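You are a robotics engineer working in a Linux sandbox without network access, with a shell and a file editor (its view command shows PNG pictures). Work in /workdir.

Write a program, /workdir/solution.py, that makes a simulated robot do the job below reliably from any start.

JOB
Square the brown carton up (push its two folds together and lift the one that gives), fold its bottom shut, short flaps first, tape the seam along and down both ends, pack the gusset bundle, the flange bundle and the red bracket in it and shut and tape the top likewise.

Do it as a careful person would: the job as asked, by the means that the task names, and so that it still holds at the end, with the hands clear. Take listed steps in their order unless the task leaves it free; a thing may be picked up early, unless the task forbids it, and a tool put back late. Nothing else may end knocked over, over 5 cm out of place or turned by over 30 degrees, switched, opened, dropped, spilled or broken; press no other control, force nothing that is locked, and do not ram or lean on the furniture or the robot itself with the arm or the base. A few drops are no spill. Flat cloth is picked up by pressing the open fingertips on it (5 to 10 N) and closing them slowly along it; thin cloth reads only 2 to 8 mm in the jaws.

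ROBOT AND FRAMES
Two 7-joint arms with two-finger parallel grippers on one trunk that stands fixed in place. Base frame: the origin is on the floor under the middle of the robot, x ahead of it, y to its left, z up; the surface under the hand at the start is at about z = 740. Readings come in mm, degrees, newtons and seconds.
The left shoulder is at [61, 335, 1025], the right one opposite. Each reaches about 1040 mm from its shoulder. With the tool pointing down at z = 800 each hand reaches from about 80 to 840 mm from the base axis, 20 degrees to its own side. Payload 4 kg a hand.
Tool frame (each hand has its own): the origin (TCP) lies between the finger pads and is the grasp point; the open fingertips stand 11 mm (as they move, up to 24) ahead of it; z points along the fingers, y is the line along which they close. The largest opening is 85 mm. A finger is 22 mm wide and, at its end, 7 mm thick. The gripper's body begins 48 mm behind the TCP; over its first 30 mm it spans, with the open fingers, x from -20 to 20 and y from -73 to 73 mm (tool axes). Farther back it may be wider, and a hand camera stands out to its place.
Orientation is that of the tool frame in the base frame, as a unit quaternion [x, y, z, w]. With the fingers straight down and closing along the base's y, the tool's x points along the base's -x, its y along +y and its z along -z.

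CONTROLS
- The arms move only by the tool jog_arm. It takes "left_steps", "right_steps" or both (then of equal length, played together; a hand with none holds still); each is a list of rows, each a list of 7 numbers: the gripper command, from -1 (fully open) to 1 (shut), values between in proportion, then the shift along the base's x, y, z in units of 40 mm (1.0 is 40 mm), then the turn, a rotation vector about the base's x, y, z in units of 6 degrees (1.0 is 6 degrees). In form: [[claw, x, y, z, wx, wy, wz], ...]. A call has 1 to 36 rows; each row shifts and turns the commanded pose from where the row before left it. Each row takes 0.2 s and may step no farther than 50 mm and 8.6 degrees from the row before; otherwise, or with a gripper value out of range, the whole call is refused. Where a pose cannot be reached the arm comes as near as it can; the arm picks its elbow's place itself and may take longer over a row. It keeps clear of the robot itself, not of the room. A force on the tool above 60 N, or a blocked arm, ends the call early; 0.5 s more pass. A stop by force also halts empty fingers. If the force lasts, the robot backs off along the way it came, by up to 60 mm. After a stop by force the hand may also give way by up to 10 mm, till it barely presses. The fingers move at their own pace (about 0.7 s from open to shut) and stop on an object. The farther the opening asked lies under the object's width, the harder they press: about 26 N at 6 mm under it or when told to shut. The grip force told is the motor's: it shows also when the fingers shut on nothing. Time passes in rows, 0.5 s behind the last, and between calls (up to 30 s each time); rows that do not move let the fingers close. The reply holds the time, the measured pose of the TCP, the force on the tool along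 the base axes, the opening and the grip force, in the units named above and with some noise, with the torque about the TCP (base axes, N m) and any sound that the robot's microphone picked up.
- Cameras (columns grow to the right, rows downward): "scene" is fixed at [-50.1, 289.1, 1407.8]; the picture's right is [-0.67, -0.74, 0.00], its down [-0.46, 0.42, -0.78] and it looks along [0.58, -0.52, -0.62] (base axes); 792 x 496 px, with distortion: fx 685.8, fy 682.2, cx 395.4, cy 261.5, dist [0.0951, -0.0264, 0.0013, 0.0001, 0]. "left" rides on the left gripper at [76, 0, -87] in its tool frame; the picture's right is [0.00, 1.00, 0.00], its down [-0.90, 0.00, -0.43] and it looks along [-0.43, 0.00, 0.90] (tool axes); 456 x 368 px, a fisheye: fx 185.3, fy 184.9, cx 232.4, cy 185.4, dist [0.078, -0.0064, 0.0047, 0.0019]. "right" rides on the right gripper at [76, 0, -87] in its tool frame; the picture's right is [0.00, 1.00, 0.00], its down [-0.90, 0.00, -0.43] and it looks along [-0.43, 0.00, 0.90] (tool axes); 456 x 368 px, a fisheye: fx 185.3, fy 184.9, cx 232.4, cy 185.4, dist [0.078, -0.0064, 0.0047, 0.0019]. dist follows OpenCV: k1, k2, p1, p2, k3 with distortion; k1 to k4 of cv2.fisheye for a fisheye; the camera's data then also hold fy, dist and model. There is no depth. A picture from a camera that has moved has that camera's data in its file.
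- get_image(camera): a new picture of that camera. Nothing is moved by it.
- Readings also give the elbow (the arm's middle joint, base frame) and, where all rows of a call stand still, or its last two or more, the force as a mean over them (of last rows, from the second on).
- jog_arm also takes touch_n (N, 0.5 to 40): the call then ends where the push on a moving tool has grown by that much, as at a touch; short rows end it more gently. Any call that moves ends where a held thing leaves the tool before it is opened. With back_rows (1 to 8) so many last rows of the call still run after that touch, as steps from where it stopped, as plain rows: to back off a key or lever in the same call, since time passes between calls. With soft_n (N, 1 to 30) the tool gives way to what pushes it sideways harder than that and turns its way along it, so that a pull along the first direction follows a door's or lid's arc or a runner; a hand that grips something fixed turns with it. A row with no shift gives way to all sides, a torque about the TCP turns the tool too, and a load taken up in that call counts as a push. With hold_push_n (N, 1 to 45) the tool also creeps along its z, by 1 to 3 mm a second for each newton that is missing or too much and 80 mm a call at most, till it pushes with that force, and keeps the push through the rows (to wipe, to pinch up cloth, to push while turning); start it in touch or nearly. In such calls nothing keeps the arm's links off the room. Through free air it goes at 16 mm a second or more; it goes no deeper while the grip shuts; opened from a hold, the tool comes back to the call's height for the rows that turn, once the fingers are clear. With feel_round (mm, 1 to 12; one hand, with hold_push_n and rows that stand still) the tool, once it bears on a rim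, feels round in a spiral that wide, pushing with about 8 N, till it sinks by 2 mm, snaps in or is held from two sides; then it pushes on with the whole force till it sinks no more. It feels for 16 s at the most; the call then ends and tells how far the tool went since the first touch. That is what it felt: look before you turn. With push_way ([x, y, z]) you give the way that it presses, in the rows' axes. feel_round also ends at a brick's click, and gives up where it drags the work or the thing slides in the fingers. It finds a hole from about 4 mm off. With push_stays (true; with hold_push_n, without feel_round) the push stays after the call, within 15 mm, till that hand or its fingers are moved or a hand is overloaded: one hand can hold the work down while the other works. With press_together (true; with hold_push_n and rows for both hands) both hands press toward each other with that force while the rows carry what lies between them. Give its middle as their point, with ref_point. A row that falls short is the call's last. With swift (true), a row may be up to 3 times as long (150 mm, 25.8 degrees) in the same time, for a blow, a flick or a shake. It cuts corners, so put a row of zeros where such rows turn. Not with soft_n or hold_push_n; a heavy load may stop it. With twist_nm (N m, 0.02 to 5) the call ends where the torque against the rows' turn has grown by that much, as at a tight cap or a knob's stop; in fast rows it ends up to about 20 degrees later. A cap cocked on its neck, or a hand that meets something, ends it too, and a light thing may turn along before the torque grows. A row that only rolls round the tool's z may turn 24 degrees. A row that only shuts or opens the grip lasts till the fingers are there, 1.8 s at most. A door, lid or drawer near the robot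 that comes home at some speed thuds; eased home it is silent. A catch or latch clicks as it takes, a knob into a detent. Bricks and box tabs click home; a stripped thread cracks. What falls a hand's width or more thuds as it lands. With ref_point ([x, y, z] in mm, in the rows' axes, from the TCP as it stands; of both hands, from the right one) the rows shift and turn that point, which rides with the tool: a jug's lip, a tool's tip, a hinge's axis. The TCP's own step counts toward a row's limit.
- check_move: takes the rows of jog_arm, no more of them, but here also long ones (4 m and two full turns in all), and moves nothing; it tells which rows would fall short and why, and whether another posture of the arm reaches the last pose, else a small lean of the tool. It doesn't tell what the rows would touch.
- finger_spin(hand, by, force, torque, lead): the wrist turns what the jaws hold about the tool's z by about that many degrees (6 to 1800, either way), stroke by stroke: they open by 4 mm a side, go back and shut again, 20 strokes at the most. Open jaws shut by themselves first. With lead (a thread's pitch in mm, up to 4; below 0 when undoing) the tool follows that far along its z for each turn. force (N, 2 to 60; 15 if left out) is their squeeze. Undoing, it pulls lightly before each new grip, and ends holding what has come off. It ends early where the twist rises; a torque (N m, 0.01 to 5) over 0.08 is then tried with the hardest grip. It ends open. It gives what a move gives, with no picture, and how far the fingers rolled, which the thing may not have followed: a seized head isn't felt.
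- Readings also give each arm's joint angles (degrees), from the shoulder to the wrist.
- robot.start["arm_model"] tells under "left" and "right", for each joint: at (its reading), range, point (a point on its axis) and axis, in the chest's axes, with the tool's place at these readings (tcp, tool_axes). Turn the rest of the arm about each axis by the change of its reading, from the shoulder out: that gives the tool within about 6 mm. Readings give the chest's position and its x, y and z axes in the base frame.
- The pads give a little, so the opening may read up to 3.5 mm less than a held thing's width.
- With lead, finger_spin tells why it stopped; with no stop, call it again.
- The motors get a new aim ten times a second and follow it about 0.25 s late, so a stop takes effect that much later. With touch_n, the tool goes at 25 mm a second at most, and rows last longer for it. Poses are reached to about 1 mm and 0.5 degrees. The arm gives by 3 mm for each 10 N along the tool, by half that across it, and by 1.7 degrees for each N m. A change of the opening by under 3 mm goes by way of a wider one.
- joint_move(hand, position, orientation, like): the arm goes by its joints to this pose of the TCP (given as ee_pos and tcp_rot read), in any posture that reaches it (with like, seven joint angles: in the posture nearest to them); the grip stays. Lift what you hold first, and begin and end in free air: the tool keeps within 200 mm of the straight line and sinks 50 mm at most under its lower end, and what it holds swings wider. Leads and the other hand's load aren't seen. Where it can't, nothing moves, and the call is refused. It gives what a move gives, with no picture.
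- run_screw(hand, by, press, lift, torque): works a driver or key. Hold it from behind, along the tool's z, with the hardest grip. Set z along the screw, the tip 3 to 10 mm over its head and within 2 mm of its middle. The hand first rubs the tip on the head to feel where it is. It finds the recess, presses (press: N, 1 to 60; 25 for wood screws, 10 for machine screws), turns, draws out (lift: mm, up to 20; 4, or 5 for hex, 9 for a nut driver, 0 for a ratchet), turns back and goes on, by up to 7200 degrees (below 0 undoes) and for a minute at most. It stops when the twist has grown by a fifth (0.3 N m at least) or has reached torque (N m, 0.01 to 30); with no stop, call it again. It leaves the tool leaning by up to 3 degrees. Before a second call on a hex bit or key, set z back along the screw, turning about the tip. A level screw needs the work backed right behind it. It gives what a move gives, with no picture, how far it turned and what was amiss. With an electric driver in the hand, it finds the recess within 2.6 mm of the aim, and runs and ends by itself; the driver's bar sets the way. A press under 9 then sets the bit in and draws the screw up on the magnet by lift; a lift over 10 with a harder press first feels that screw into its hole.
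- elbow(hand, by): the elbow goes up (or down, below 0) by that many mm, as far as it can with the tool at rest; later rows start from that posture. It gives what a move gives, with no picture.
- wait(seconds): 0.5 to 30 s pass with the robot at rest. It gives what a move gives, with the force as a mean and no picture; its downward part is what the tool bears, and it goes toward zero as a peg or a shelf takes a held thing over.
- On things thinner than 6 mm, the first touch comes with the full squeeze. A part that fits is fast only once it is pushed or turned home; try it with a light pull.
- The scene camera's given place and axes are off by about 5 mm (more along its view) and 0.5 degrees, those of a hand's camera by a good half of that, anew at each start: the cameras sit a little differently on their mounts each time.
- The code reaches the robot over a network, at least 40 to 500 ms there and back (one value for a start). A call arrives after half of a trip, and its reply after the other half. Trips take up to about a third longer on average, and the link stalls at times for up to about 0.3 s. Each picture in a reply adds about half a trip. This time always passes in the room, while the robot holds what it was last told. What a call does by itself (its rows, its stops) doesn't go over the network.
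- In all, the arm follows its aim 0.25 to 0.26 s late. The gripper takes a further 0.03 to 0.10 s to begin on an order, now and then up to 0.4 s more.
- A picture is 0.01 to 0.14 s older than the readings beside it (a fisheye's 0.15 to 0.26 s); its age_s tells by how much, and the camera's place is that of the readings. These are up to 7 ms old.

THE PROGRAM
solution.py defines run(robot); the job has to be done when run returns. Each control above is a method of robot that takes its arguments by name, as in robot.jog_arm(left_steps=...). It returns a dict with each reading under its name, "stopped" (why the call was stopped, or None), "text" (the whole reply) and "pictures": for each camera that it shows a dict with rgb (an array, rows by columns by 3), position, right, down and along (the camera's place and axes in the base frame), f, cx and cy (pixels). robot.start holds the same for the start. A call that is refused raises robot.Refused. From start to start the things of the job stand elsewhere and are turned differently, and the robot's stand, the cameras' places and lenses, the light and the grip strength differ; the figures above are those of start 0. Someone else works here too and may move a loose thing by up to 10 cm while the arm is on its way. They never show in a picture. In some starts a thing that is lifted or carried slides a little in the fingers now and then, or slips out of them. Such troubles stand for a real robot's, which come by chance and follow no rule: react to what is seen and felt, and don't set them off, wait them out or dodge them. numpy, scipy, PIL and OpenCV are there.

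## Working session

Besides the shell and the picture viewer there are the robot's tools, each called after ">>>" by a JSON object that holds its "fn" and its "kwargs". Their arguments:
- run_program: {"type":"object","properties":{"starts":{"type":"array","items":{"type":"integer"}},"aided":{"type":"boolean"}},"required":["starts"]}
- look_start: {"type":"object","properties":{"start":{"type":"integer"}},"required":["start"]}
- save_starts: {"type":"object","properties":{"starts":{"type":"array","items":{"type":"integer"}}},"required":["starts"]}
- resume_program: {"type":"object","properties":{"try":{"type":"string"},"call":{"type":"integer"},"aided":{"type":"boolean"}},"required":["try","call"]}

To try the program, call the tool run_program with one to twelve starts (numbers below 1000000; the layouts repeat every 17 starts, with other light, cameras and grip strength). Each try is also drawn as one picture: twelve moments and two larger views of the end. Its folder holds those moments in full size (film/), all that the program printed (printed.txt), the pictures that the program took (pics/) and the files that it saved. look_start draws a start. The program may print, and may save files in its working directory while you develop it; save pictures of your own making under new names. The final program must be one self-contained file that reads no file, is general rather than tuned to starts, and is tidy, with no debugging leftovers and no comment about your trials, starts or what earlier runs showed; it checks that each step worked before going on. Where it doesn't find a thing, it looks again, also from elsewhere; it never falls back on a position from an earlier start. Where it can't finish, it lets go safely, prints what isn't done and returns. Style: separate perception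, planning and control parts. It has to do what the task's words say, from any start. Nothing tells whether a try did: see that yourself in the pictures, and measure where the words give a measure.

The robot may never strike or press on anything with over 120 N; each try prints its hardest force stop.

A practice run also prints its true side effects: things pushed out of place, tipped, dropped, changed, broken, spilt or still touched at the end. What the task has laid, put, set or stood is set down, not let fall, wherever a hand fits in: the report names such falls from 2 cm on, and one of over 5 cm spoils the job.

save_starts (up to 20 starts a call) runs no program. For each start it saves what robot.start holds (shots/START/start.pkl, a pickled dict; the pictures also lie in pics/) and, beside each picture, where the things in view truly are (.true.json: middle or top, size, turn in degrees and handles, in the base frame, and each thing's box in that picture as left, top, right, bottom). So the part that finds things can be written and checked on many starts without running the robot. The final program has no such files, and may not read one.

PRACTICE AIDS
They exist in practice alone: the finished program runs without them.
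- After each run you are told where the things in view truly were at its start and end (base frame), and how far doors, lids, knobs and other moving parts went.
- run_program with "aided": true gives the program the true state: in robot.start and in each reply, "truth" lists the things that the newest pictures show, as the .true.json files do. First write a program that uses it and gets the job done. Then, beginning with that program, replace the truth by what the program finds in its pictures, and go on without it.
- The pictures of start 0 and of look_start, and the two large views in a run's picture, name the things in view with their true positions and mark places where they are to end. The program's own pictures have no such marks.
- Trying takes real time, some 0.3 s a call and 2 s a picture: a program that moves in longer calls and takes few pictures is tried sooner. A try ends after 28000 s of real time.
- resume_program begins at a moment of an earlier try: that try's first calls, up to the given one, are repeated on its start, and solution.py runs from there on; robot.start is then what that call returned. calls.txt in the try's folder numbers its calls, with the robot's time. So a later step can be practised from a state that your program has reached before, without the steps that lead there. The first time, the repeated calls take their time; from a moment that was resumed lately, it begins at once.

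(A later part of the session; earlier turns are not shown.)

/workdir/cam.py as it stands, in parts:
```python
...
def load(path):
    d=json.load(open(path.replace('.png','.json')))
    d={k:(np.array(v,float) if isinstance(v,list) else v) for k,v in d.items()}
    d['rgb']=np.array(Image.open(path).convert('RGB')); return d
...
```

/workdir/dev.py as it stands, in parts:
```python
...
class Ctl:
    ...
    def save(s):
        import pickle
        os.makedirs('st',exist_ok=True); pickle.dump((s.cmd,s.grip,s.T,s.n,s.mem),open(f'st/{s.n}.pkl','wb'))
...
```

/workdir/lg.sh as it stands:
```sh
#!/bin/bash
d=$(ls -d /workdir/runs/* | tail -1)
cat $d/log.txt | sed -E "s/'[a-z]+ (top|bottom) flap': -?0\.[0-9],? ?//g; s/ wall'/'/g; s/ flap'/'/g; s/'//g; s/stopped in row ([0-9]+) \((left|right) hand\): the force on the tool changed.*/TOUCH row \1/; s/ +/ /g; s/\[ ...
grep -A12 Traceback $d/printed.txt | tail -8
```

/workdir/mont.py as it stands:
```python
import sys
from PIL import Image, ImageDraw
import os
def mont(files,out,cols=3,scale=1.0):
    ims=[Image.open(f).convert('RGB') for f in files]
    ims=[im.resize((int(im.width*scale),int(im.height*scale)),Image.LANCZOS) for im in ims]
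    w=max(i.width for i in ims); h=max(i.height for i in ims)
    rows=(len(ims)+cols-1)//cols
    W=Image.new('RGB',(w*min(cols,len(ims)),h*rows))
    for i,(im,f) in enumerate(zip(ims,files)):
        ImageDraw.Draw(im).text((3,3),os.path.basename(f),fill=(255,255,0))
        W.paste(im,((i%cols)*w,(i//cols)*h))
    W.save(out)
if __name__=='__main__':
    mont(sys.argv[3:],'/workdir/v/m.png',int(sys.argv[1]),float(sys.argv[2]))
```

```bash
cd /workdir; ./lg.sh 200 | grep -v wait | sed -E 's/ (op|gf|t)=[0-9.]+//g';  d=$(ls -d runs/* | tail -1); python3 mont.py 4 .9 $(ls $d/pics/*_left.png | tail -8) 
```

```text
[16] jmove left e=[0.1 0.1 0.6] like=[-41.5 87.2 -58.5 116.1 -18. 17.7 127. ] q=[-41.7 87.4 -59. 116.1 -16.3 17.4 125.4] 
[17] | r p=[370.7 -113.3 1006.1] e=[0.4 -1.3 -0.6] er=0.3 F=[0.6 -0.5 -4.1] M=[0.01, 0.24, 0.0] 
[18] | r p=[370.2 -112.2 976.6] e=[-0.1 -0.2 -0.1] er=0.2 F=[0.3 0.6 -4. ] M=[0.02, 0.22, 0.0] 
[19] touch 60 | r p=[370.4 -112.2 954.8] e=[0.1 -0.2 33.1] er=0.6 F=[-0.2 -0.5 -3. ] M=[0.02, 0.14, -0.01] RESYNC TOUCH row 2
P [440.1 -108.2 768.1]
[20] press 12 | r p=[373.2 -111.5 953.1] e=[2.8 0.7 10.3] er=1.4 F=[-0.9 0.3 7.7] M=[0.02, -0.46, 0.06] 
[21] roll 1 | r p=[370.5 -111.8 953.4] e=[20.1 0.4 10.6] er=1.1 F=[1.3 0.9 5.4] M=[-0.08, -0.52, 0.03] 
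[22] roll 2 | r p=[366.8 -112. 954.2] e=[36.4 0.2 11.4] er=0.7 F=[-0.8 0.1 5.6] M=[-0.01, -0.32, 0.02] RESYNC 
[23] roll 3 | r p=[365. -111.1 954.5] e=[54.6 1.1 11.7] er=1.0 F=[-1.5 0.1 4.5] M=[-0.01, -0.31, 0.0] RESYNC 
[25] lift | r p=[359.6 -111. 955.6] e=[59.2 1.2 -24.2] er=1.1 F=[-0.2 0.5 2.7] M=[0.05, -0.14, 0.01] RESYNC 
[27] | r p=[472.2 -111.7 1013.9] e=[-0.8 0.3 -2.6] er=0.7 F=[0. -0.1 -3.9] M=[-0.04, 0.06, 0.01] 
[28] | r p=[473.1 -111.3 984.1] e=[0.1 0.7 -2.4] er=0.7 F=[-0.8 0.1 -4.9] M=[-0.01, 0.05, 0.01] 
[29] touch 90 | r p=[472.5 -111.9 965.8] e=[-0.5 0.1 34.3] er=0.8 F=[0.5 -0.3 -2.3] M=[-0.02, 0.19, -0.03] RESYNC TOUCH row 1
P [439.5 -107.9 769.3]
[30] press 8 | r p=[473.4 -111.1 965.3] e=[0.9 0.8 7.5] er=0.7 F=[0.7 0.4 11.3] M=[-0.15, 0.55, 0.05] 
[31] roll 1 | r p=[455.5 -111.1 965.5] e=[3. 0.8 7.7] er=0.6 F=[0.9 0.7 12.7] M=[0.01, 0.32, -0.01] 
[32] roll 2 | r p=[435.2 -111. 965.5] e=[2.7 0.9 7.7] er=0.6 F=[2.1 1.2 13.4] M=[0.01, 0.29, -0.05] 
[33] roll 3 | r p=[415.5 -111.6 965.4] e=[3. 0.3 7.6] er=0.5 F=[1.4 1.5 11.8] M=[0.06, 0.27, -0.02] 
[35] lift | r p=[402.3 -112.8 991.4] e=[-0.2 -0.9 0.6] er=0.3 F=[0.6 -0.3 -3.7] M=[0.0, 0.08, 0.01] 
[37] | r p=[538.8 -112.6 993.4] e=[0.6 -0.6 0. ] er=0.5 F=[0.2 -0.3 -4.1] M=[0.0, -0.06, -0.01] 
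[38] | r p=[539.7 -110.7 964. ] e=[1.5 1.3 0.6] er=0.1 F=[0. 0.5 -4.1] M=[0.0, -0.06, -0.01] 
[39] touch 110 | r p=[539.9 -110.8 942.2] e=[1.7 1.2 33.8] er=0.1 F=[0.5 -0.6 -3.2] M=[0.01, -0.01, -0.03] RESYNC TOUCH row 2
P [441.7 -106.8 768.8]
[40] press 8 | r p=[539.7 -111.4 939.2] e=[-0.2 -0.6 5. ] er=1.3 F=[1.7 0.1 6.7] M=[-0.07, 0.88, -0.02] 
[41] roll 1 | r p=[519.4 -110.8 938.5] e=[-0.5 0. 4.3] er=1.5 F=[1.2 0.7 6.9] M=[-0.01, 0.91, -0.05] 
[42] roll 2 | r p=[499.3 -111.5 938.4] e=[-0.6 -0.7 4.2] er=1.4 F=[1.7 1.1 6.8] M=[0.02, 0.82, -0.08] 
[43] roll 3 | r p=[479.9 -111.1 938.2] e=[0. -0.3 4. ] er=1.6 F=[1.1 1.6 8.7] M=[-0.02, 0.94, -0.08] 
[45] lift | r p=[469.1 -113.1 965.3] e=[-0.8 -2.3 -1.9] er=0.1 F=[0.3 -0.3 -3.7] M=[0.0, -0.04, 0.01] 
[47] | r p=[585.9 -113. 951.3] e=[-1.1 -1. -3.2] er=0.2 F=[0. -0.6 -3.2] M=[0.01, -0.15, 0.03] 
[48] | r p=[587.5 -113.2 921.8] e=[0.5 -1.2 -2.7] er=0.2 F=[0. 0.2 -4. ] M=[-0.01, -0.12, -0.04] 
[49] touch 128 | r p=[588.4 -113.6 903.4] e=[1.4 -1.6 33.9] er=0.2 F=[0.7 -0.6 -5.3] M=[0.02, -0.17, -0.03] RESYNC TOUCH row 1
P [441.4 -109.6 768.9]
[50] press 8 | r p=[586.5 -112.7 898.6] e=[-1.9 0.9 3.2] er=1.5 F=[1.8 -0.3 3.3] M=[-0.16, 0.73, 0.01] 
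[51] roll 1 | r p=[566.8 -113.1 898.6] e=[-1.6 0.5 3.2] er=1.5 F=[1.5 0.3 1.8] M=[-0.14, 0.68, 0.01] 
[52] roll 2 | r p=[546.1 -113.5 898.6] e=[-2.3 0.1 3.2] er=1.5 F=[0.9 0.6 2.4] M=[-0.1, 0.67, -0.08] 
[53] roll 3 | r p=[527.5 -112.7 898.6] e=[-0.9 0.9 3.2] er=1.5 F=[1.8 0.6 3.1] M=[-0.11, 0.66, -0.03] 
[55] lift | r p=[515.1 -112.8 929.1] e=[-3.3 0.8 0.7] er=0.2 F=[0.9 -0.5 -4.2] M=[-0.02, -0.13, 0.01] 
```

View /workdir/v/m.png

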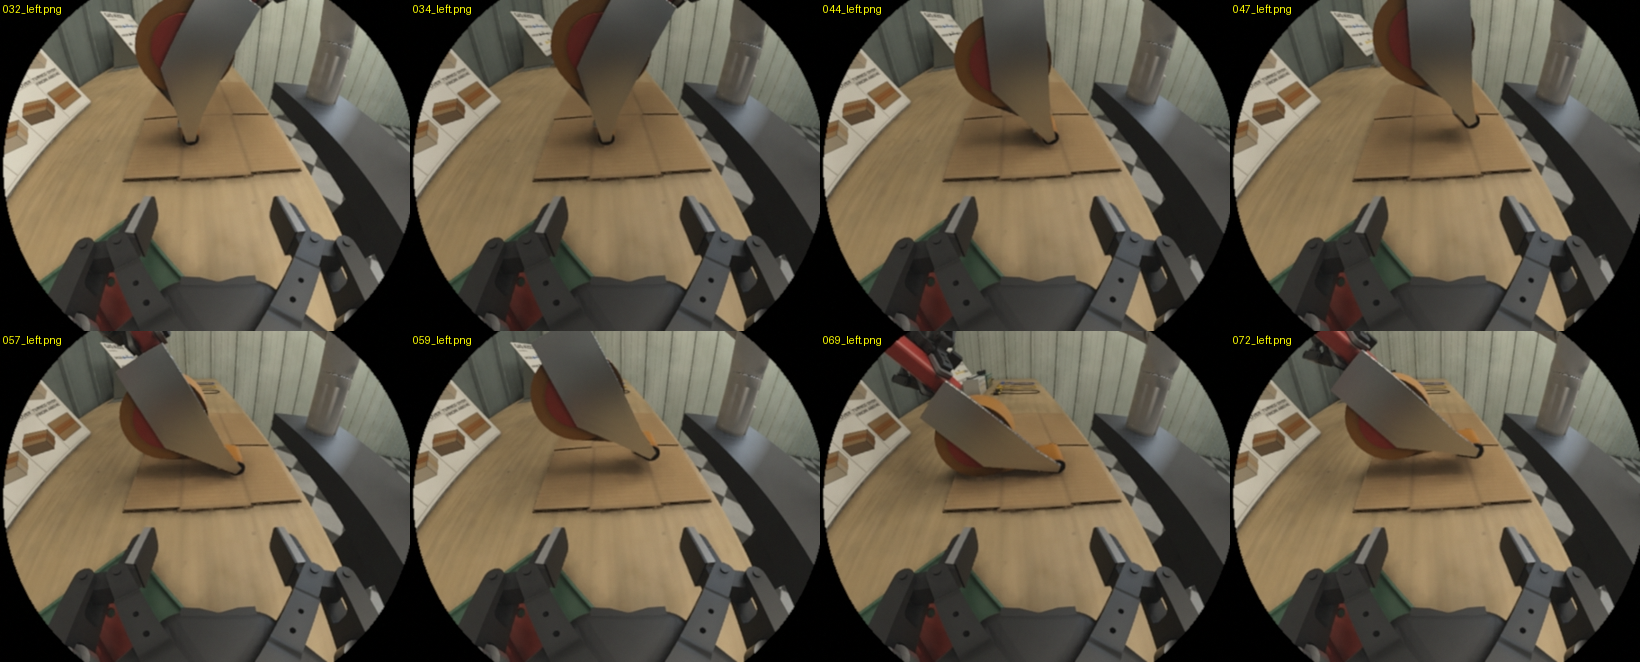

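```bash
cd /workdir; ls; ls runs; cat dev.py; cat solution.py
```

```text
__pycache__
cam.py
dev.py
kin.py
lg.sh
mont.py
pics
runs
shots
solution.py
start0
v
002_start10
003_start14
004_start14
005_start9
006_start9
007_start9
008_start2
009_start2
010_start2
011_start2
import numpy as np, json, os, sys
from scipy.spatial.transform import Rotation as Rot
np.set_printoptions(precision=1,suppress=True,linewidth=200)
X,Y,Z=np.eye(3)
LOG=None
def log(*a):
    global LOG
    if LOG is None: LOG=open('log.txt','a')
    print(*a,file=LOG,flush=True)
def unit(v):
    v=np.asarray(v,float); return v/np.linalg.norm(v)
def frame(z,x):
    z=unit(z); x=np.asarray(x,float); x=unit(x-z*(x@z)); return np.column_stack([x,np.cross(z,x),z])
def rot(axis,deg): return Rot.from_rotvec(unit(axis)*np.radians(deg)).as_matrix()
def heading(deg): return np.array([np.cos(np.radians(deg)),np.sin(np.radians(deg)),0])
def opening(mm): return float(np.clip(1-2*mm/85,-1,1))
class Ctl:
    def __init__(s,robot):
        s.r=robot; s.last=robot.start; s.n=0; s.mem={}
        s.grip={h:(1.0 if s.last[h+'_gripper_force']>5 else opening(s.last[h+'_opening'])) for h in ('left','right')}
        s.cmd={h:s.pose(h) for h in ('left','right')}; s.T={}; s.note(s.last)
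    def note(s,r):
        for t in r.get('truth',[]): s.T[t['name'].replace('brown carton ','')]=t
    def pose(s,h):
        return np.array(s.last[h+'_ee_pos']),Rot.from_quat(s.last[h+'_tcp_rot']).as_matrix()
    def force(s,h): return np.array(s.last[h+'_force'])
    def rows(s,paths,speed,turn):
        hs=list(paths); out={h:[] for h in hs}; cur={h:(*s.cmd[h],s.grip[h]) for h in hs}
        for k in range(len(paths[hs[0]])):
            seg={}; n=1
            for h in hs:
                w=paths[h][k]; p0,R0,g0=cur[h]
                p=p0 if w[0] is None else np.asarray(w[0],float); R=R0 if len(w)<2 or w[1] is None else w[1]; g=w[2] if len(w)>2 else g0
                d=p-p0; rv=np.degrees(Rot.from_matrix(R@R0.T).as_rotvec()); seg[h]=(d,rv,g); cur[h]=(p,R,g)
                n=int(max(n,np.ceil(np.linalg.norm(d)/(speed*.2)-1e-6),np.ceil(np.linalg.norm(rv)/(turn*.2)-1e-6)))
            for h in hs:
                d,rv,g=seg[h]; out[h]+=[[float(v) for v in (g,*(d/n/40),*(rv/n/6))]]*n
        return out,cur
    def go(s,left=None,right=None,speed=200,turn=40,tag='',hold=0,**kw):
        paths={h:(p if isinstance(p,list) else [p]) for h,p in (('left',left),('right',right)) if p is not None}
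        out,cur=s.rows(paths,speed,turn)
        for h in out: out[h]+= [[cur[h][2],0,0,0,0,0,0]]*hold
        n=len(next(iter(out.values())))
        for i in range(0,n,36):
            s.last=s.r.jog_arm(**{h+'_steps':out[h][i:i+36] for h in out},**kw); s.n+=1; s.note(s.last)
            if s.last['stopped']: break
        for h in out:
            s.grip[h]=cur[h][2]; s.cmd[h]=cur[h][:2]
        msg=f"[{s.n}] {tag} t={s.last['t']}"
        for h in out:
            p,R=s.pose(h); e=p-cur[h][0]; er=np.degrees(Rot.from_matrix(R@cur[h][1].T).magnitude())
            msg+=f" | {h[0]} p={p} e={e} er={er:.1f} F={s.force(h)} M={s.last[h+'_torque']} op={s.last[h+'_opening']} gf={s.last[h+'_gripper_force']}"
            if s.last['stopped'] or 'hold_push_n' in kw or 'soft_n' in kw or np.linalg.norm(e)>35 or er>8: s.cmd[h]=(p,R); msg+=' RESYNC'
        head=s.last['text'].split('t: ')[0].strip().replace('\n',' / ')
        extra=[l for l in s.last['text'].split('\n') if 'sound' in l or 'heard' in l]
        log(msg, s.last['stopped'] or '', head, *extra); s.save()
        return s.last
    def wait(s,t=0.5):
        s.last=s.r.wait(seconds=t); s.n+=1; s.note(s.last)
        log(f"[{s.n}] wait F l={s.force('left')} r={s.force('right')} M l={s.last['left_torque']} r={s.last['right_torque']} p l={s.pose('left')[0]} r={s.pose('right')[0]}")
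    def pic(s,cam):
        r=s.r.get_image(camera=cam); s.n+=1; s.note(r); s.fresh=[t['name'] for t in r.get('truth',[])]; return r['pictures'][cam]
    def save(s):
        import pickle
        os.makedirs('st',exist_ok=True); pickle.dump((s.cmd,s.grip,s.T,s.n,s.mem),open(f'st/{s.n}.pkl','wb'))
    def restore(s,run,n):
        import pickle,glob
        d=glob.glob(f'/workdir/runs/{run:03d}_*')[0]
        k=max(int(f[:-4]) for f in os.listdir(d+'/st') if int(f[:-4])<=n)
        s.cmd,s.grip,s.T,_,s.mem=pickle.load(open(f'{d}/st/{k}.pkl','rb')); s.n=n; s.note(s.last)
    def joints(s,h): return np.array(s.last[h+'_joint angles'])
    def angles(s):
        log('   ',{k:t['now'] for k,t in s.T.items() if 'now' in t and t['name'] in s.fresh}, {k:v for k,v in s.T.get('brown carton',{}).items() if k in('centre','yaw','tilt')})
def cam_pose(cam,at,up):
    al=unit(np.array(at,float)-cam); dn=-np.array(up,float); dn=unit(dn-al*(dn@al)); rt=np.cross(dn,al)
    C=np.column_stack([rt,dn,al]); Ct=np.column_stack([[0,1,0],unit([-.903,0,-.43]),unit([-.43,0,.903])])
    R=C@Ct.T; return np.array(cam)-R@np.array([76,0,-87.]),R

from kin import Arm
def posture(arm,h,p,R,seed=None):
    """natural joint posture: elbow up and slightly out"""
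    side=1 if h=='left' else -1
    w=p-R[:,2]*309.5; sh=arm.pt[1]; az=np.degrees(np.arctan2(w[1]-sh[1],w[0]-sh[0]))
    best=None
    for j7 in (-120,0,120):
      for j5 in (-100,0,100):
        q0=[-side*az,30,0,80,j5,70,j7]
        q,e=arm.ik(p,R,q0)
        if e>2e-3: continue
        _,_,P,_=arm.fk(q)
        m=np.minimum(q-arm.rng[:,0],arm.rng[:,1]-q)
        cost=np.sum(np.maximum(0,35-m)**2)/100+(1450-P[3,2])/50+abs(q[4])/60+(5 if q[5]<0 else 0)
        if best is None or cost<best[0]: best=(cost,q)
    return None if best is None else best[1]
def jmove(c,h,p,R,like=None,tag=''):
    p=np.asarray(p,float)
    if like is None: like=posture(c.arm[h],h,p,R)
    kw={} if like is None else dict(like=[float(v) for v in like])
    c.last=c.r.joint_move(hand=h,position=[float(v) for v in p],orientation=[float(v) for v in Rot.from_matrix(R).as_quat()],**kw); c.n+=1; c.note(c.last)
    c.cmd[h]=(p,R); log(f"[{c.n}] jmove {tag} t={c.last['t']} {h} e={c.pose(h)[0]-p} like={like} q={c.joints(h)}",c.last['stopped'] or ''); c.save()
def setup(robot):
    import pickle
    c=Ctl(robot); st=robot.start if 'arm_model' in robot.start else pickle.load(open('/workdir/shots/0/start.pkl','rb'))
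    c.arm={h:Arm(st,h) for h in ('left','right')}
    c.fresh=[t['name'] for t in robot.start.get('truth',[])]
    return c
def state(c):
    t={x['name'].replace('brown carton ',''):x for x in c.last.get('truth',[])}
    log('    ',{k:x['now'] for k,x in t.items() if 'now' in x},{k:v for k,v in t.get('brown carton',{}).items() if k in('centre','yaw','tilt')})

def tcp(pt,R,local): return np.asarray(pt,float)-R@np.array(local,float)
ROLLER=np.array([141.5,-50.5,0])
def gun_grasp(beta=45,x=-55,z=4):
    b=np.radians(beta); R=frame([np.sin(b),0,-np.cos(b)],[np.cos(b),0,np.sin(b)]); return np.array([x,-17.5,z]),R
def gun_pose(P,alpha,s,G):
    a=np.radians(alpha); Xg=-(np.cos(a)*s+np.sin(a)*Z); Zg=np.cross(Z,s); Rg=np.column_stack([Xg,np.cross(Zg,Xg),Zg])
    return np.asarray(P,float)+Rg@(G[0]-ROLLER),Rg@G[1]
import sys; sys.path.insert(0,'/workdir')
from dev import *
def run(robot):
    c=setup(robot); c.restore(8,15)
    G=gun_grasp(49); s=-X
    def pics(): c.pic('left')
    pl,Rl=cam_pose(np.array([420,110,900.]),[410,-70,720],[0,0,1])
    jmove(c,'left',pl,Rl)
    for A,dz in ((60,12),(90,8),(110,8),(128,8)):
        P=np.array([440,-108,790.])
        c.go(right=gun_pose(P+Z*30,A,s,G),speed=100,turn=25,hold=3)
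        c.go(right=gun_pose(P,A,s,G),speed=100,turn=25,hold=3)
        P[2]=735
        c.go(right=gun_pose(P,A,s,G),touch_n=2.5,tag=f'touch {A}')
        P=c.pose('right')[0]-gun_pose([0,0,0],A,s,G)[0]; log('P',P)
        c.go(right=gun_pose(P-Z*dz,A,s,G),speed=20,hold=3,tag=f'press {dz}')
        for k in range(1,4):
            c.go(right=gun_pose(P-Z*dz+s*k*20,A,s,G),speed=30,hold=3,tag=f'roll {k}')
        pics()
        c.go(right=gun_pose(P+Z*25+s*70,A,s,G),speed=30,hold=3,tag=f'lift')
        pics()
```

```bash
cd /workdir; cat kin.py; cat cam.py; cat mont.py; cat lg.sh
```

```text
import numpy as np
from scipy.spatial.transform import Rotation as Rot
def rodr(a,t):
    K=np.array([[0,-a[2],a[1]],[a[2],0,-a[0]],[-a[1],a[0],0]]); return np.eye(3)+np.sin(t)*K+(1-np.cos(t))*K@K
class Arm:
    def __init__(s,start,h):
        m=start['arm_model'][h]; C=np.array(start['chest axes']).T; o=np.array(start['chest position'])
        s.at=np.array(m['at']); s.rng=np.array(m['range']); s.pt=np.array(m['point'])@C.T+o
        ax=np.array(m['axis'])@C.T; s.ax=ax/np.linalg.norm(ax,axis=1,keepdims=True)
        s.tcp=C@np.array(m['tcp'])+o; s.R=C@np.array(m['tool_axes']).T
    def fk(s,q):
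        R=np.eye(3); t=np.zeros(3); P=[];A=[]
        for i in range(7):
            P.append(R@s.pt[i]+t); A.append(R@s.ax[i])
            Ri=rodr(s.ax[i],np.radians(q[i]-s.at[i])); t=R@(s.pt[i]-Ri@s.pt[i])+t; R=R@Ri
        return R@s.tcp+t,R@s.R,np.array(P),np.array(A)
    def ik(s,p,R,q,it=60,null=None):
        q=np.array(q,float)
        for _ in range(it):
            pp,RR,P,A=s.fk(q)
            e=np.r_[(p-pp)/300,Rot.from_matrix(R@RR.T).as_rotvec()]
            if np.linalg.norm(e)<1e-4: break
            J=np.vstack([np.cross(A,pp-P).T/300,A.T])
            dq=J.T@np.linalg.solve(J@J.T+1e-3*np.eye(6),e)
            dq*=min(1,0.3/np.abs(dq).max())
            q=np.clip(q+np.degrees(dq),s.rng[:,0],s.rng[:,1])
        return q,np.linalg.norm(e)
import numpy as np, json, cv2
from PIL import Image
def load(path):
    d=json.load(open(path.replace('.png','.json')))
    d={k:(np.array(v,float) if isinstance(v,list) else v) for k,v in d.items()}
    d['rgb']=np.array(Image.open(path).convert('RGB')); return d
def project(pic,P):
    P=np.asarray(P,float); q=P-pic['position']
    x,y,z=q@pic['right'],q@pic['down'],q@pic['along']
    k=pic['dist']
    if pic['model']=='fisheye':
        r=np.hypot(x,y)+1e-9; th=np.arctan2(r,z); t2=th*th
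        td=th*(1+t2*(k[0]+t2*(k[1]+t2*(k[2]+t2*k[3]))))
        a,b=x/r*td,y/r*td
    else:
        z=np.maximum(z,1); a,b=x/z,y/z; r2=a*a+b*b
        s=1+r2*(k[0]+r2*(k[1]+r2*k[4]))
        a,b=a*s+2*k[2]*a*b+k[3]*(r2+2*a*a), b*s+k[2]*(r2+2*b*b)+2*k[3]*a*b
    return np.stack([pic['f']*a+pic['cx'],pic['fy']*b+pic['cy']],-1)
def ray(pic,uv):
    uv=np.asarray(uv,float); a=(uv[...,0]-pic['cx'])/pic['f']; b=(uv[...,1]-pic['cy'])/pic['fy']; k=pic['dist']
    if pic['model']=='fisheye':
        td=np.hypot(a,b)+1e-9; th=td.copy()
        for _ in range(12):
            t2=th*th; th=td/(1+t2*(k[0]+t2*(k[1]+t2*(k[2]+t2*k[3]))))
        x,y,z=a/td*np.sin(th),b/td*np.sin(th),np.cos(th)
    else:
        x,y=a.copy(),b.copy()
        for _ in range(12):
            r2=x*x+y*y; s=1+r2*(k[0]+r2*(k[1]+r2*k[4]))
            x,y=(a-2*k[2]*x*y-k[3]*(r2+2*x*x))/s,(b-k[2]*(r2+2*y*y)-2*k[3]*x*y)/s
        z=np.ones_like(x)
    d=x[...,None]*pic['right']+y[...,None]*pic['down']+z[...,None]*pic['along']
    return d/np.linalg.norm(d,axis=-1,keepdims=True)
def ortho(pic,o,ex,ey,xr,yr,res=1.0):
    xs=np.arange(xr[0],xr[1],res); ys=np.arange(yr[0],yr[1],res)
    P=np.asarray(o,float)+xs[None,:,None]*np.asarray(ex,float)+ys[:,None,None]*np.asarray(ey,float)
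    uv=project(pic,P).astype(np.float32)
    return cv2.remap(pic['rgb'],uv[...,0],uv[...,1],cv2.INTER_CUBIC)
def grid(img,xr,yr,res,step=20):
    img=img.copy(); ov=img.copy()
    for x in range(int(np.ceil(xr[0]/step))*step,int(xr[1]),step):
        c=int(round((x-xr[0])/res)); cv2.line(ov,(c,0),(c,img.shape[0]),(0,255,255),1)
    for y in range(int(np.ceil(yr[0]/step))*step,int(yr[1]),step):
        c=int(round((y-yr[0])/res)); cv2.line(ov,(0,c),(img.shape[1],c),(0,255,255),1)
    img=cv2.addWeighted(img,.75,ov,.25,0)
    for x in range(int(np.ceil(xr[0]/step))*step,int(xr[1]),step):
        cv2.putText(img,str(x),(int((x-xr[0])/res)+1,10),0,.35,(255,255,0),1)
    for y in range(int(np.ceil(yr[0]/step))*step,int(yr[1]),step):
        cv2.putText(img,str(y),(1,int((y-yr[0])/res)-1),0,.35,(255,255,0),1)
    return img
import sys
from PIL import Image, ImageDraw
import os
def mont(files,out,cols=3,scale=1.0):
    ims=[Image.open(f).convert('RGB') for f in files]
    ims=[im.resize((int(im.width*scale),int(im.height*scale)),Image.LANCZOS) for im in ims]
    w=max(i.width for i in ims); h=max(i.height for i in ims)
    rows=(len(ims)+cols-1)//cols
    W=Image.new('RGB',(w*min(cols,len(ims)),h*rows))
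    for i,(im,f) in enumerate(zip(ims,files)):
        ImageDraw.Draw(im).text((3,3),os.path.basename(f),fill=(255,255,0))
        W.paste(im,((i%cols)*w,(i//cols)*h))
    W.save(out)
if __name__=='__main__':
    mont(sys.argv[3:],'/workdir/v/m.png',int(sys.argv[1]),float(sys.argv[2]))
#!/bin/bash
d=$(ls -d /workdir/runs/* | tail -1)
cat $d/log.txt | sed -E "s/'[a-z]+ (top|bottom) flap': -?0\.[0-9],? ?//g; s/ wall'/'/g; s/ flap'/'/g; s/'//g; s/stopped in row ([0-9]+) \((left|right) hand\): the force on the tool changed.*/TOUCH row \1/; s/ +/ /g; s/\[ /[/g" | cut -c1-${1:-260}
grep -A12 Traceback $d/printed.txt | tail -8
```

```bash
cd /workdir; ls shots/9 shots/9/pics 2>/dev/null; python3 -c "
import json,glob
for f in glob.glob('shots/9/**/*scene.true.json',recursive=True):
    d=json.load(open(f))
    for t in (d if isinstance(d,list) else d.get('things',d)): print(t)
"; ls runs/007_start9 runs/007_start9/pics; cat runs/007_start9/calls.txt | cut -c1-150; cat runs/007_start9/solution.py 2>/dev/null | head -80
```

```text
shots/9:
pics
start.pkl

shots/9/pics:
000_left.json
000_left.png
000_left.true.json
000_right.json
000_right.png
000_right.true.json
000_scene.json
000_scene.png
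000_scene.true.json
{'name': 'gusset bundle', 'centre': [365.0, 288.0, 754.0], 'size': [80.0, 50.0, 18.0], 'yaw': -141.0, 'tilt': 0, 'foot_top_z': [745.0, 763.0], 'box': [252, 188, 299, 217]}
{'name': 'brown carton inside', 'top': [395.0, -109.0, 818.0], 'size': [208.0, 138.0], 'yaw': -110.0}
{'name': 'flange bundle', 'centre': [424.0, 215.0, 757.0], 'size': [86.0, 48.0, 24.0], 'yaw': -141.0, 'tilt': 0, 'foot_top_z': [745.0, 769.0], 'box': [303, 198, 334, 232]}
{'name': 'red bracket', 'centre': [484.0, 141.0, 763.0], 'size': [80.0, 48.0, 36.0], 'yaw': -141.0, 'tilt': 0, 'foot_top_z': [745.0, 781.0], 'box': [341, 209, 385, 247]}
{'name': 'green goods tray', 'centre': [424.0, 215.0, 745.0], 'size': [140.0, 300.0, 11.0], 'yaw': -141.0, 'tilt': 0, 'foot_top_z': [740.0, 751.0], 'box': [233, 185, 405, 262]}
{'name': 'brown carton left wall', 'centre': [446.0, -90.0, 748.0], 'moves': 'turns', 'axis': [-0.94, 0.34, 0.0], 'pivot': [421.0, -161.0, 749.0], 'now': 2.0, 'shut_open': [90.0, 0.0], 'box': [366, 281, 435, 349]}
{'name': 'brown carton left top flap', 'centre': [524.0, -118.0, 748.0], 'handles': [[552.0, -128.0, 748.0]], 'moves': 'turns', 'axis': [0.34, 0.94, -0.03], 'pivot': [488.0, -105.0, 748.0], 'now': 0.0, 'shut_open': [90.0, 0.0], 'box': [422, 280, 487, 344]}
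{'name': 'brown carton left bottom flap', 'centre': [369.0, -62.0, 748.0], 'handles': [[333.0, -75.0, 749.0]], 'moves': 'turns', 'axis': [-0.34, -0.94, 0.03], 'pivot': [405.0, -75.0, 748.0], 'now': 0.0, 'shut_open': [90.0, 0.0], 'box': [319, 286, 373, 352]}
{'name': 'brown carton front top flap', 'centre': [516.0, -152.0, 742.0], 'handles': [[544.0, -162.0, 742.0]], 'moves': 'turns', 'axis': [-0.34, -0.94, 0.0], 'pivot': [480.0, -139.0, 742.0], 'now': 0.0, 'shut_open': [90.0, 0.0], 'box': [438, 281, 489, 345]}
{'name': 'brown carton front bottom flap', 'centre': [353.0, -94.0, 742.0], 'handles': [[337.0, -50.0, 742.0]], 'moves': 'turns', 'axis': [0.34, 0.94, 0.0], 'pivot': [389.0, -107.0, 742.0], 'now': 0.0, 'shut_open': [90.0, 0.0], 'box': [317, 290, 370, 354]}
{'name': 'brown carton back wall', 'centre': [384.0, -264.0, 751.0], 'moves': 'turns', 'axis': [-0.94, 0.34, 0.0], 'pivot': [347.0, -368.0, 749.0], 'now': 178.0, 'shut_open': [90.0, 0.0], 'box': [369, 344, 469, 492]}
{'name': 'brown carton back top flap', 'centre': [466.0, -293.0, 751.0], 'handles': [[494.0, -303.0, 751.0]], 'moves': 'turns', 'axis': [0.34, 0.94, 0.0], 'pivot': [430.0, -280.0, 751.0], 'now': 0.0, 'shut_open': [90.0, 0.0], 'box': [439, 342, 533, 482]}
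{'name': 'brown carton back bottom flap', 'centre': [303.0, -235.0, 751.0], 'handles': [[263.0, -259.0, 751.0]], 'moves': 'turns', 'axis': [-0.34, -0.94, 0.0], 'pivot': [339.0, -248.0, 751.0], 'now': 0.0, 'shut_open': [90.0, 0.0], 'box': [313, 350, 382, 495]}
{'name': 'brown carton right wall', 'centre': [372.0, -297.0, 744.0], 'moves': 'turns', 'axis': [-0.94, 0.34, 0.0], 'pivot': [398.0, -227.0, 743.0], 'now': 2.0, 'shut_open': [90.0, 0.0], 'box': [384, 485, 465, 494]}
{'name': 'brown carton right top flap', 'centre': [450.0, -325.0, 744.0], 'handles': [[478.0, -335.0, 744.0]], 'moves': 'turns', 'axis': [-0.34, -0.94, 0.03], 'pivot': [414.0, -312.0, 744.0], 'now': -0.0, 'shut_open': [90.0, 0.0], 'box': [469, 476, 530, 484]}
{'name': 'brown carton right bottom flap', 'centre': [295.0, -270.0, 744.0], 'handles': [[275.0, -237.0, 744.0]], 'moves': 'turns', 'axis': [0.34, 0.94, -0.03], 'pivot': [331.0, -282.0, 744.0], 'now': -0.0, 'shut_open': [90.0, 0.0], 'box': [317, 489, 381, 497]}
runs/007_start9:
calls.txt
film
film.png
log.txt
pics
printed.txt
solution.py
st

runs/007_start9/pics:
043_scene.json
043_scene.png
1 13.3 s joint_move
2 26.2 s joint_move
3 28.2 s jog_arm
4 29.7 s jog_arm
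5 31.9 s jog_arm
6 34.5 s jog_arm
7 34.5 s get_image
8 36.3 s jog_arm
9 38.3 s jog_arm
10 40.2 s jog_arm
11 40.3 s get_image
12 42.3 s jog_arm
13 44.2 s jog_arm
14 44.3 s get_image
15 46.1 s jog_arm
16 47.8 s jog_arm
17 49.6 s jog_arm
18 49.7 s get_image
19 51.5 s jog_arm
20 53.8 s jog_arm
21 56.2 s jog_arm
22 58.1 s jog_arm
23 60.1 s jog_arm
24 60.2 s get_image
25 62.2 s jog_arm
26 63.5 s jog_arm
27 64.9 s jog_arm
28 66.3 s jog_arm
29 67.6 s jog_arm
30 69.0 s jog_arm
31 70.4 s jog_arm
32 71.3 s jog_arm
33 71.4 s get_image
34 82.0 s wait
35 112.5 s wait
import sys; sys.path.insert(0,'/workdir')
from dev import *
def run(robot):
    c=setup(robot); c.restore(6,25)
    cx=heading(-110); cy=np.cross(Z,cx)
    p,R=c.cmd['right']
    for k in range(1,7):
        c.go(right=(p+(Z+cx*.3)*8*k,),speed=30,hold=2); state(c)
    c.go(right=(p+Z*100,)); c.pic('scene'); state(c)
    c.wait(10); state(c)
    c.wait(30); state(c)
```

View /workdir/start0/pics/000_scene.png

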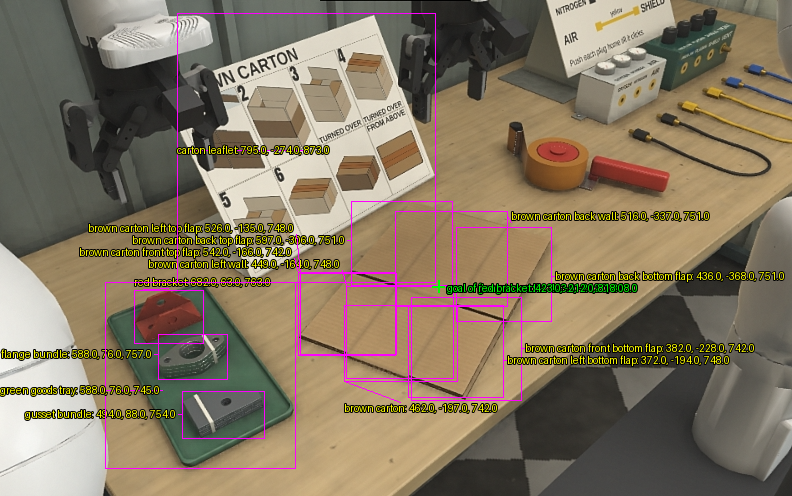

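View /workdir/runs/007_start9/pics/043_scene.png

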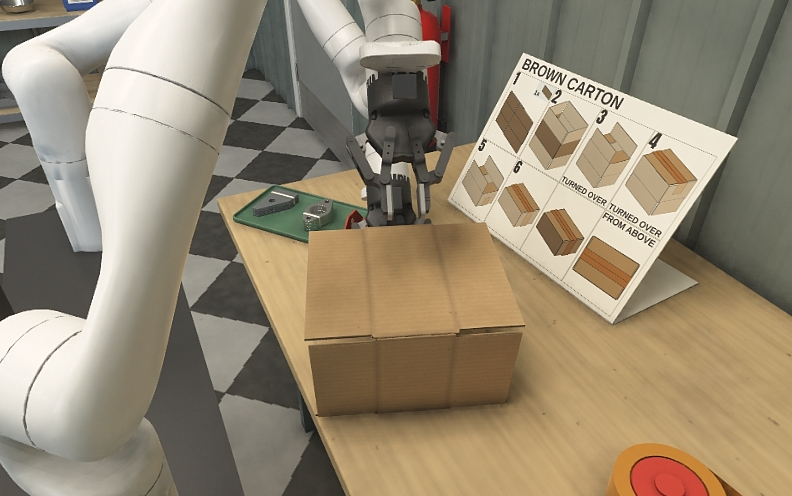

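```bash
cd /workdir; cat runs/006_start9/solution.py; cat runs/007_start9/log.txt | tail -4 | cut -c1-600; cat runs/007_start9/printed.txt | tail -30 | cut -c1-400; ls v pics
```

```text
import sys; sys.path.insert(0,'/workdir')
from dev import *
def run(robot):
    c=setup(robot)
    b=c.T['inside']; cx=heading(b['yaw']); cy=np.cross(Z,cx); o=np.array(b['top'],float)+42*cy; o[2]=740; 
    W=lambda x,y,z:o+cx*x+cy*y+Z*z
    g=opening(30)
    RL=frame(-Z,-cx)
    RR=frame(-Z,cx)
    Lc=[-11,0,23]; Rc=[-11,0,14]
    jmove(c,'left',tcp(W(-125,0,150),RL,Lc),RL)
    jmove(c,'right',tcp(W(275,0,150),RR,Rc),RR)
    c.go(left=(tcp(W(-120,0,25),RL,Lc),RL,g),right=(tcp(W(270,0,35),RR,Rc),RR,g),hold=3)
    c.go(left=(tcp(W(-118,0,1.5),RL,Lc),),right=(tcp(W(268,0,10.5),RR,Rc),),speed=50,hold=2)
    def L(pre,lean): R=rot(cy,-lean)@RL; return (tcp(W(-110+pre,0,1.5+22*np.sin(np.radians(lean))),R,Lc),R)
    def Rr(a,pre,lean,dz=0):
        t=np.radians(a); R=rot(cy,-lean)@RR; p=W(110+150*np.cos(t),0,5+150*np.sin(t)+dz); d=unit(p-W(-110,0,5))
        return (tcp(p-d*pre,R,Rc),R)
    c.go(left=L(18,0),right=Rr(2,13,0),speed=25,hold=2,tag='press'); state(c)
    c.go(left=[L(18,0),L(12,0),L(8,0)],right=[Rr(6,13,0),Rr(10,9,0),Rr(20,5,0)],speed=40,hold=2,tag='lift'); state(c)
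    c.pic('scene')
    for a,ll,rl in [(30,5,5),(45,10,15),(60,15,25),(75,20,30),(90,30,35),(80,30,35),(70,30,35),(60,30,30),(50,30,25),(75,30,35),(100,35,40),(115,40,45),(130,50,50),(115,50,50),(100,50,45),(90,50,40),(80,50,35),(70,50,35),(60,50,30),(50,50,30)]:
        c.go(left=L(3,ll),right=Rr(a,0,rl),speed=60,hold=3,tag=f'a={a}'); state(c)
        if a in (60,90,130): c.pic('scene')
[34] wait F l=[ 0.2  0.1 -0.3] r=[-0.7  0.1 -0.4] M l=[0.02, -0.03, -0.01] r=[-0.02, 0.01, -0.01] p l=[479.6  -0.9 764.4] r=[ 419.5 -163.1  998. ]
     {'left wall': 82.3, 'back wall': 97.7, 'left top flap': 0.0, 'left bottom flap': 0.0, 'back bottom flap': 0.0, 'back top flap': 0.0, 'front top flap': 0.0, 'front bottom flap': 0.3, 'right wall': 82.3, 'right bottom flap': -0.0} {'centre': [423.0, -155.0, 742.0], 'yaw': -110.0, 'tilt': 0}
[35] wait F l=[0.5 0.1 0.3] r=[-0.7  0.3  0.3] M l=[0.01, -0.02, -0.02] r=[0.0, 0.01, 0.03] p l=[479.7  -0.9 764.4] r=[ 419.5 -163.1  998. ]
     {'left wall': 82.3, 'back wall': 97.7, 'left top flap': 0.0, 'left bottom flap': 0.0, 'back bottom flap': 0.0, 'back top flap': 0.0, 'front top flap': 0.0, 'front bottom flap': 0.3, 'right wall': 82.3, 'right bottom flap': -0.0} {'centre': [423.0, -155.0, 742.0], 'yaw': -110.0, 'tilt': 0}
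pics:

v:
l.png
m.png
m0.png
m1.png
m2.png
```

```bash
cd /workdir; ls runs/003_start14/pics runs/004_start14/pics runs/008_start2/pics runs/011_start2/pics runs/002_start10/pics | grep -v json | tr '\n' ' '; python3 -c "
import json,glob
for s in (0,2):
  for f in glob.glob(f'shots/{s}/pics/*.true.json'):
    d=json.load(open(f))
    for t in d:
        if 'gun' in t['name'] or t['name']=='brown carton' or 'tape' in t['name']: print(f[-18:],t)
"; cat runs/008_start2/solution.py
```

```text
runs/002_start10/pics: 000_left.png 000_right.png 000_scene.png 003_right.png 007_right.png 011_right.png 016_right.png 021_right.png 024_right.png  runs/003_start14/pics: 000_left.png 000_right.png 000_scene.png 002_right.png 006_right.png 009_right.png 013_right.png 016_right.png 020_right.png  runs/004_start14/pics: 000_left.png 000_right.png 000_scene.png 006_left.png 007_right.png 008_scene.png 017_scene.png 019_scene.png 021_scene.png 023_scene.png 025_scene.png 027_scene.png 029_scene.png 031_scene.png 033_scene.png 035_scene.png 037_scene.png 039_scene.png 041_scene.png 043_scene.png 045_scene.png 047_scene.png 049_scene.png  runs/008_start2/pics: 000_left.png 000_right.png 000_scene.png 004_right.png 009_right.png 011_right.png 015_right.png 019_right.png 022_left.png 023_scene.png  runs/011_start2/pics: 021_right.png 032_left.png 034_left.png 044_left.png 047_left.png 057_left.png 059_left.png 069_left.png 072_left.png import sys; sys.path.insert(0,'/workdir')
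from dev import *
def run(robot):
    c=setup(robot)
    g=c.T['red tape gun']; o=np.array(g['centre'],float); Rg=rot(Z,g['yaw'])
    G=gun_grasp()
    p=o+Rg@G[0]; R=Rg@G[1]
    jmove(c,'right',p+Z*150,R)
    c.go(right=(p+Z*50,R,opening(45)),hold=2); c.pic('right')
    c.go(right=(p,R),speed=60,hold=2); c.wait(1)
    c.go(right=(p,R,1),hold=4,tag='grip'); c.pic('right')
    c.go(right=(p+Z*15,R),speed=30,hold=3,tag='lift'); c.pic('right'); log(c.T['red tape gun'])
    c.go(right=(p+Z*150,R),speed=100,hold=3,tag='lift'); c.wait(2); c.pic('right'); log(c.T['red tape gun'])
    s=-X
    P=np.array([640,-470,860.])
    c.go(right=gun_pose(P,60,s,G),speed=100,turn=25,hold=3,tag='upright'); c.wait(2); log(c.joints('right')); c.pic('right'); log(c.T['red tape gun'])
    pl,Rl=cam_pose(np.array([520,-250,900.]),[580,-470,760],[0,0,1])
    jmove(c,'left',pl,Rl)
    c.pic('left'); c.pic('scene')Traceback (most recent call last):
  File "<string>", line 7, in <module>
    if 'gun' in t['name'] or t['name']=='brown carton' or 'tape' in t['name']: print(f[-18:],t)
                ~^^^^^^^^
TypeError: string indices must be integers, not 'str'
```

```bash
cd /workdir; python3 -c "
import json,glob
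for s in (0,):
  for f in glob.glob(f'shots/{s}/pics/*scene.true.json'):
    d=json.load(open(f)); print(list(d))
    for t in d['things']:
        if 'gun' in t['name'] or t['name']=='brown carton' or 'tape' in t['name']: print(f[-18:],t)
"; python3 - <<'E'
from PIL import Image
import sys
sys.path.insert(0,'/workdir')
a=Image.open('/workdir/runs/011_start2/pics/032_left.png'); b=Image.open('/workdir/runs/008_start2/pics/022_left.png'); c=Image.open('/workdir/runs/003_start14/pics/006_right.png'); d=Image.open('/workdir/runs/003_start14/pics/013_right.png')
W=Image.new('RGB',(1368,1104))
for i,im in enumerate((a,b,c,d)): W.paste(im.resize((684,552),Image.LANCZOS),((i%2)*684,(i//2)*552))
W.save('/workdir/v/m.png')
E
```

```text
['time_s', 'things']
00_scene.true.json {'name': 'brown carton', 'centre': [462.0, -197.0, 742.0], 'size': [220.0, 96.0, 4.0], 'yaw': -69.0, 'tilt': 0, 'foot_top_z': [740.0, 743.0], 'box': [344, 305, 457, 381]}
```

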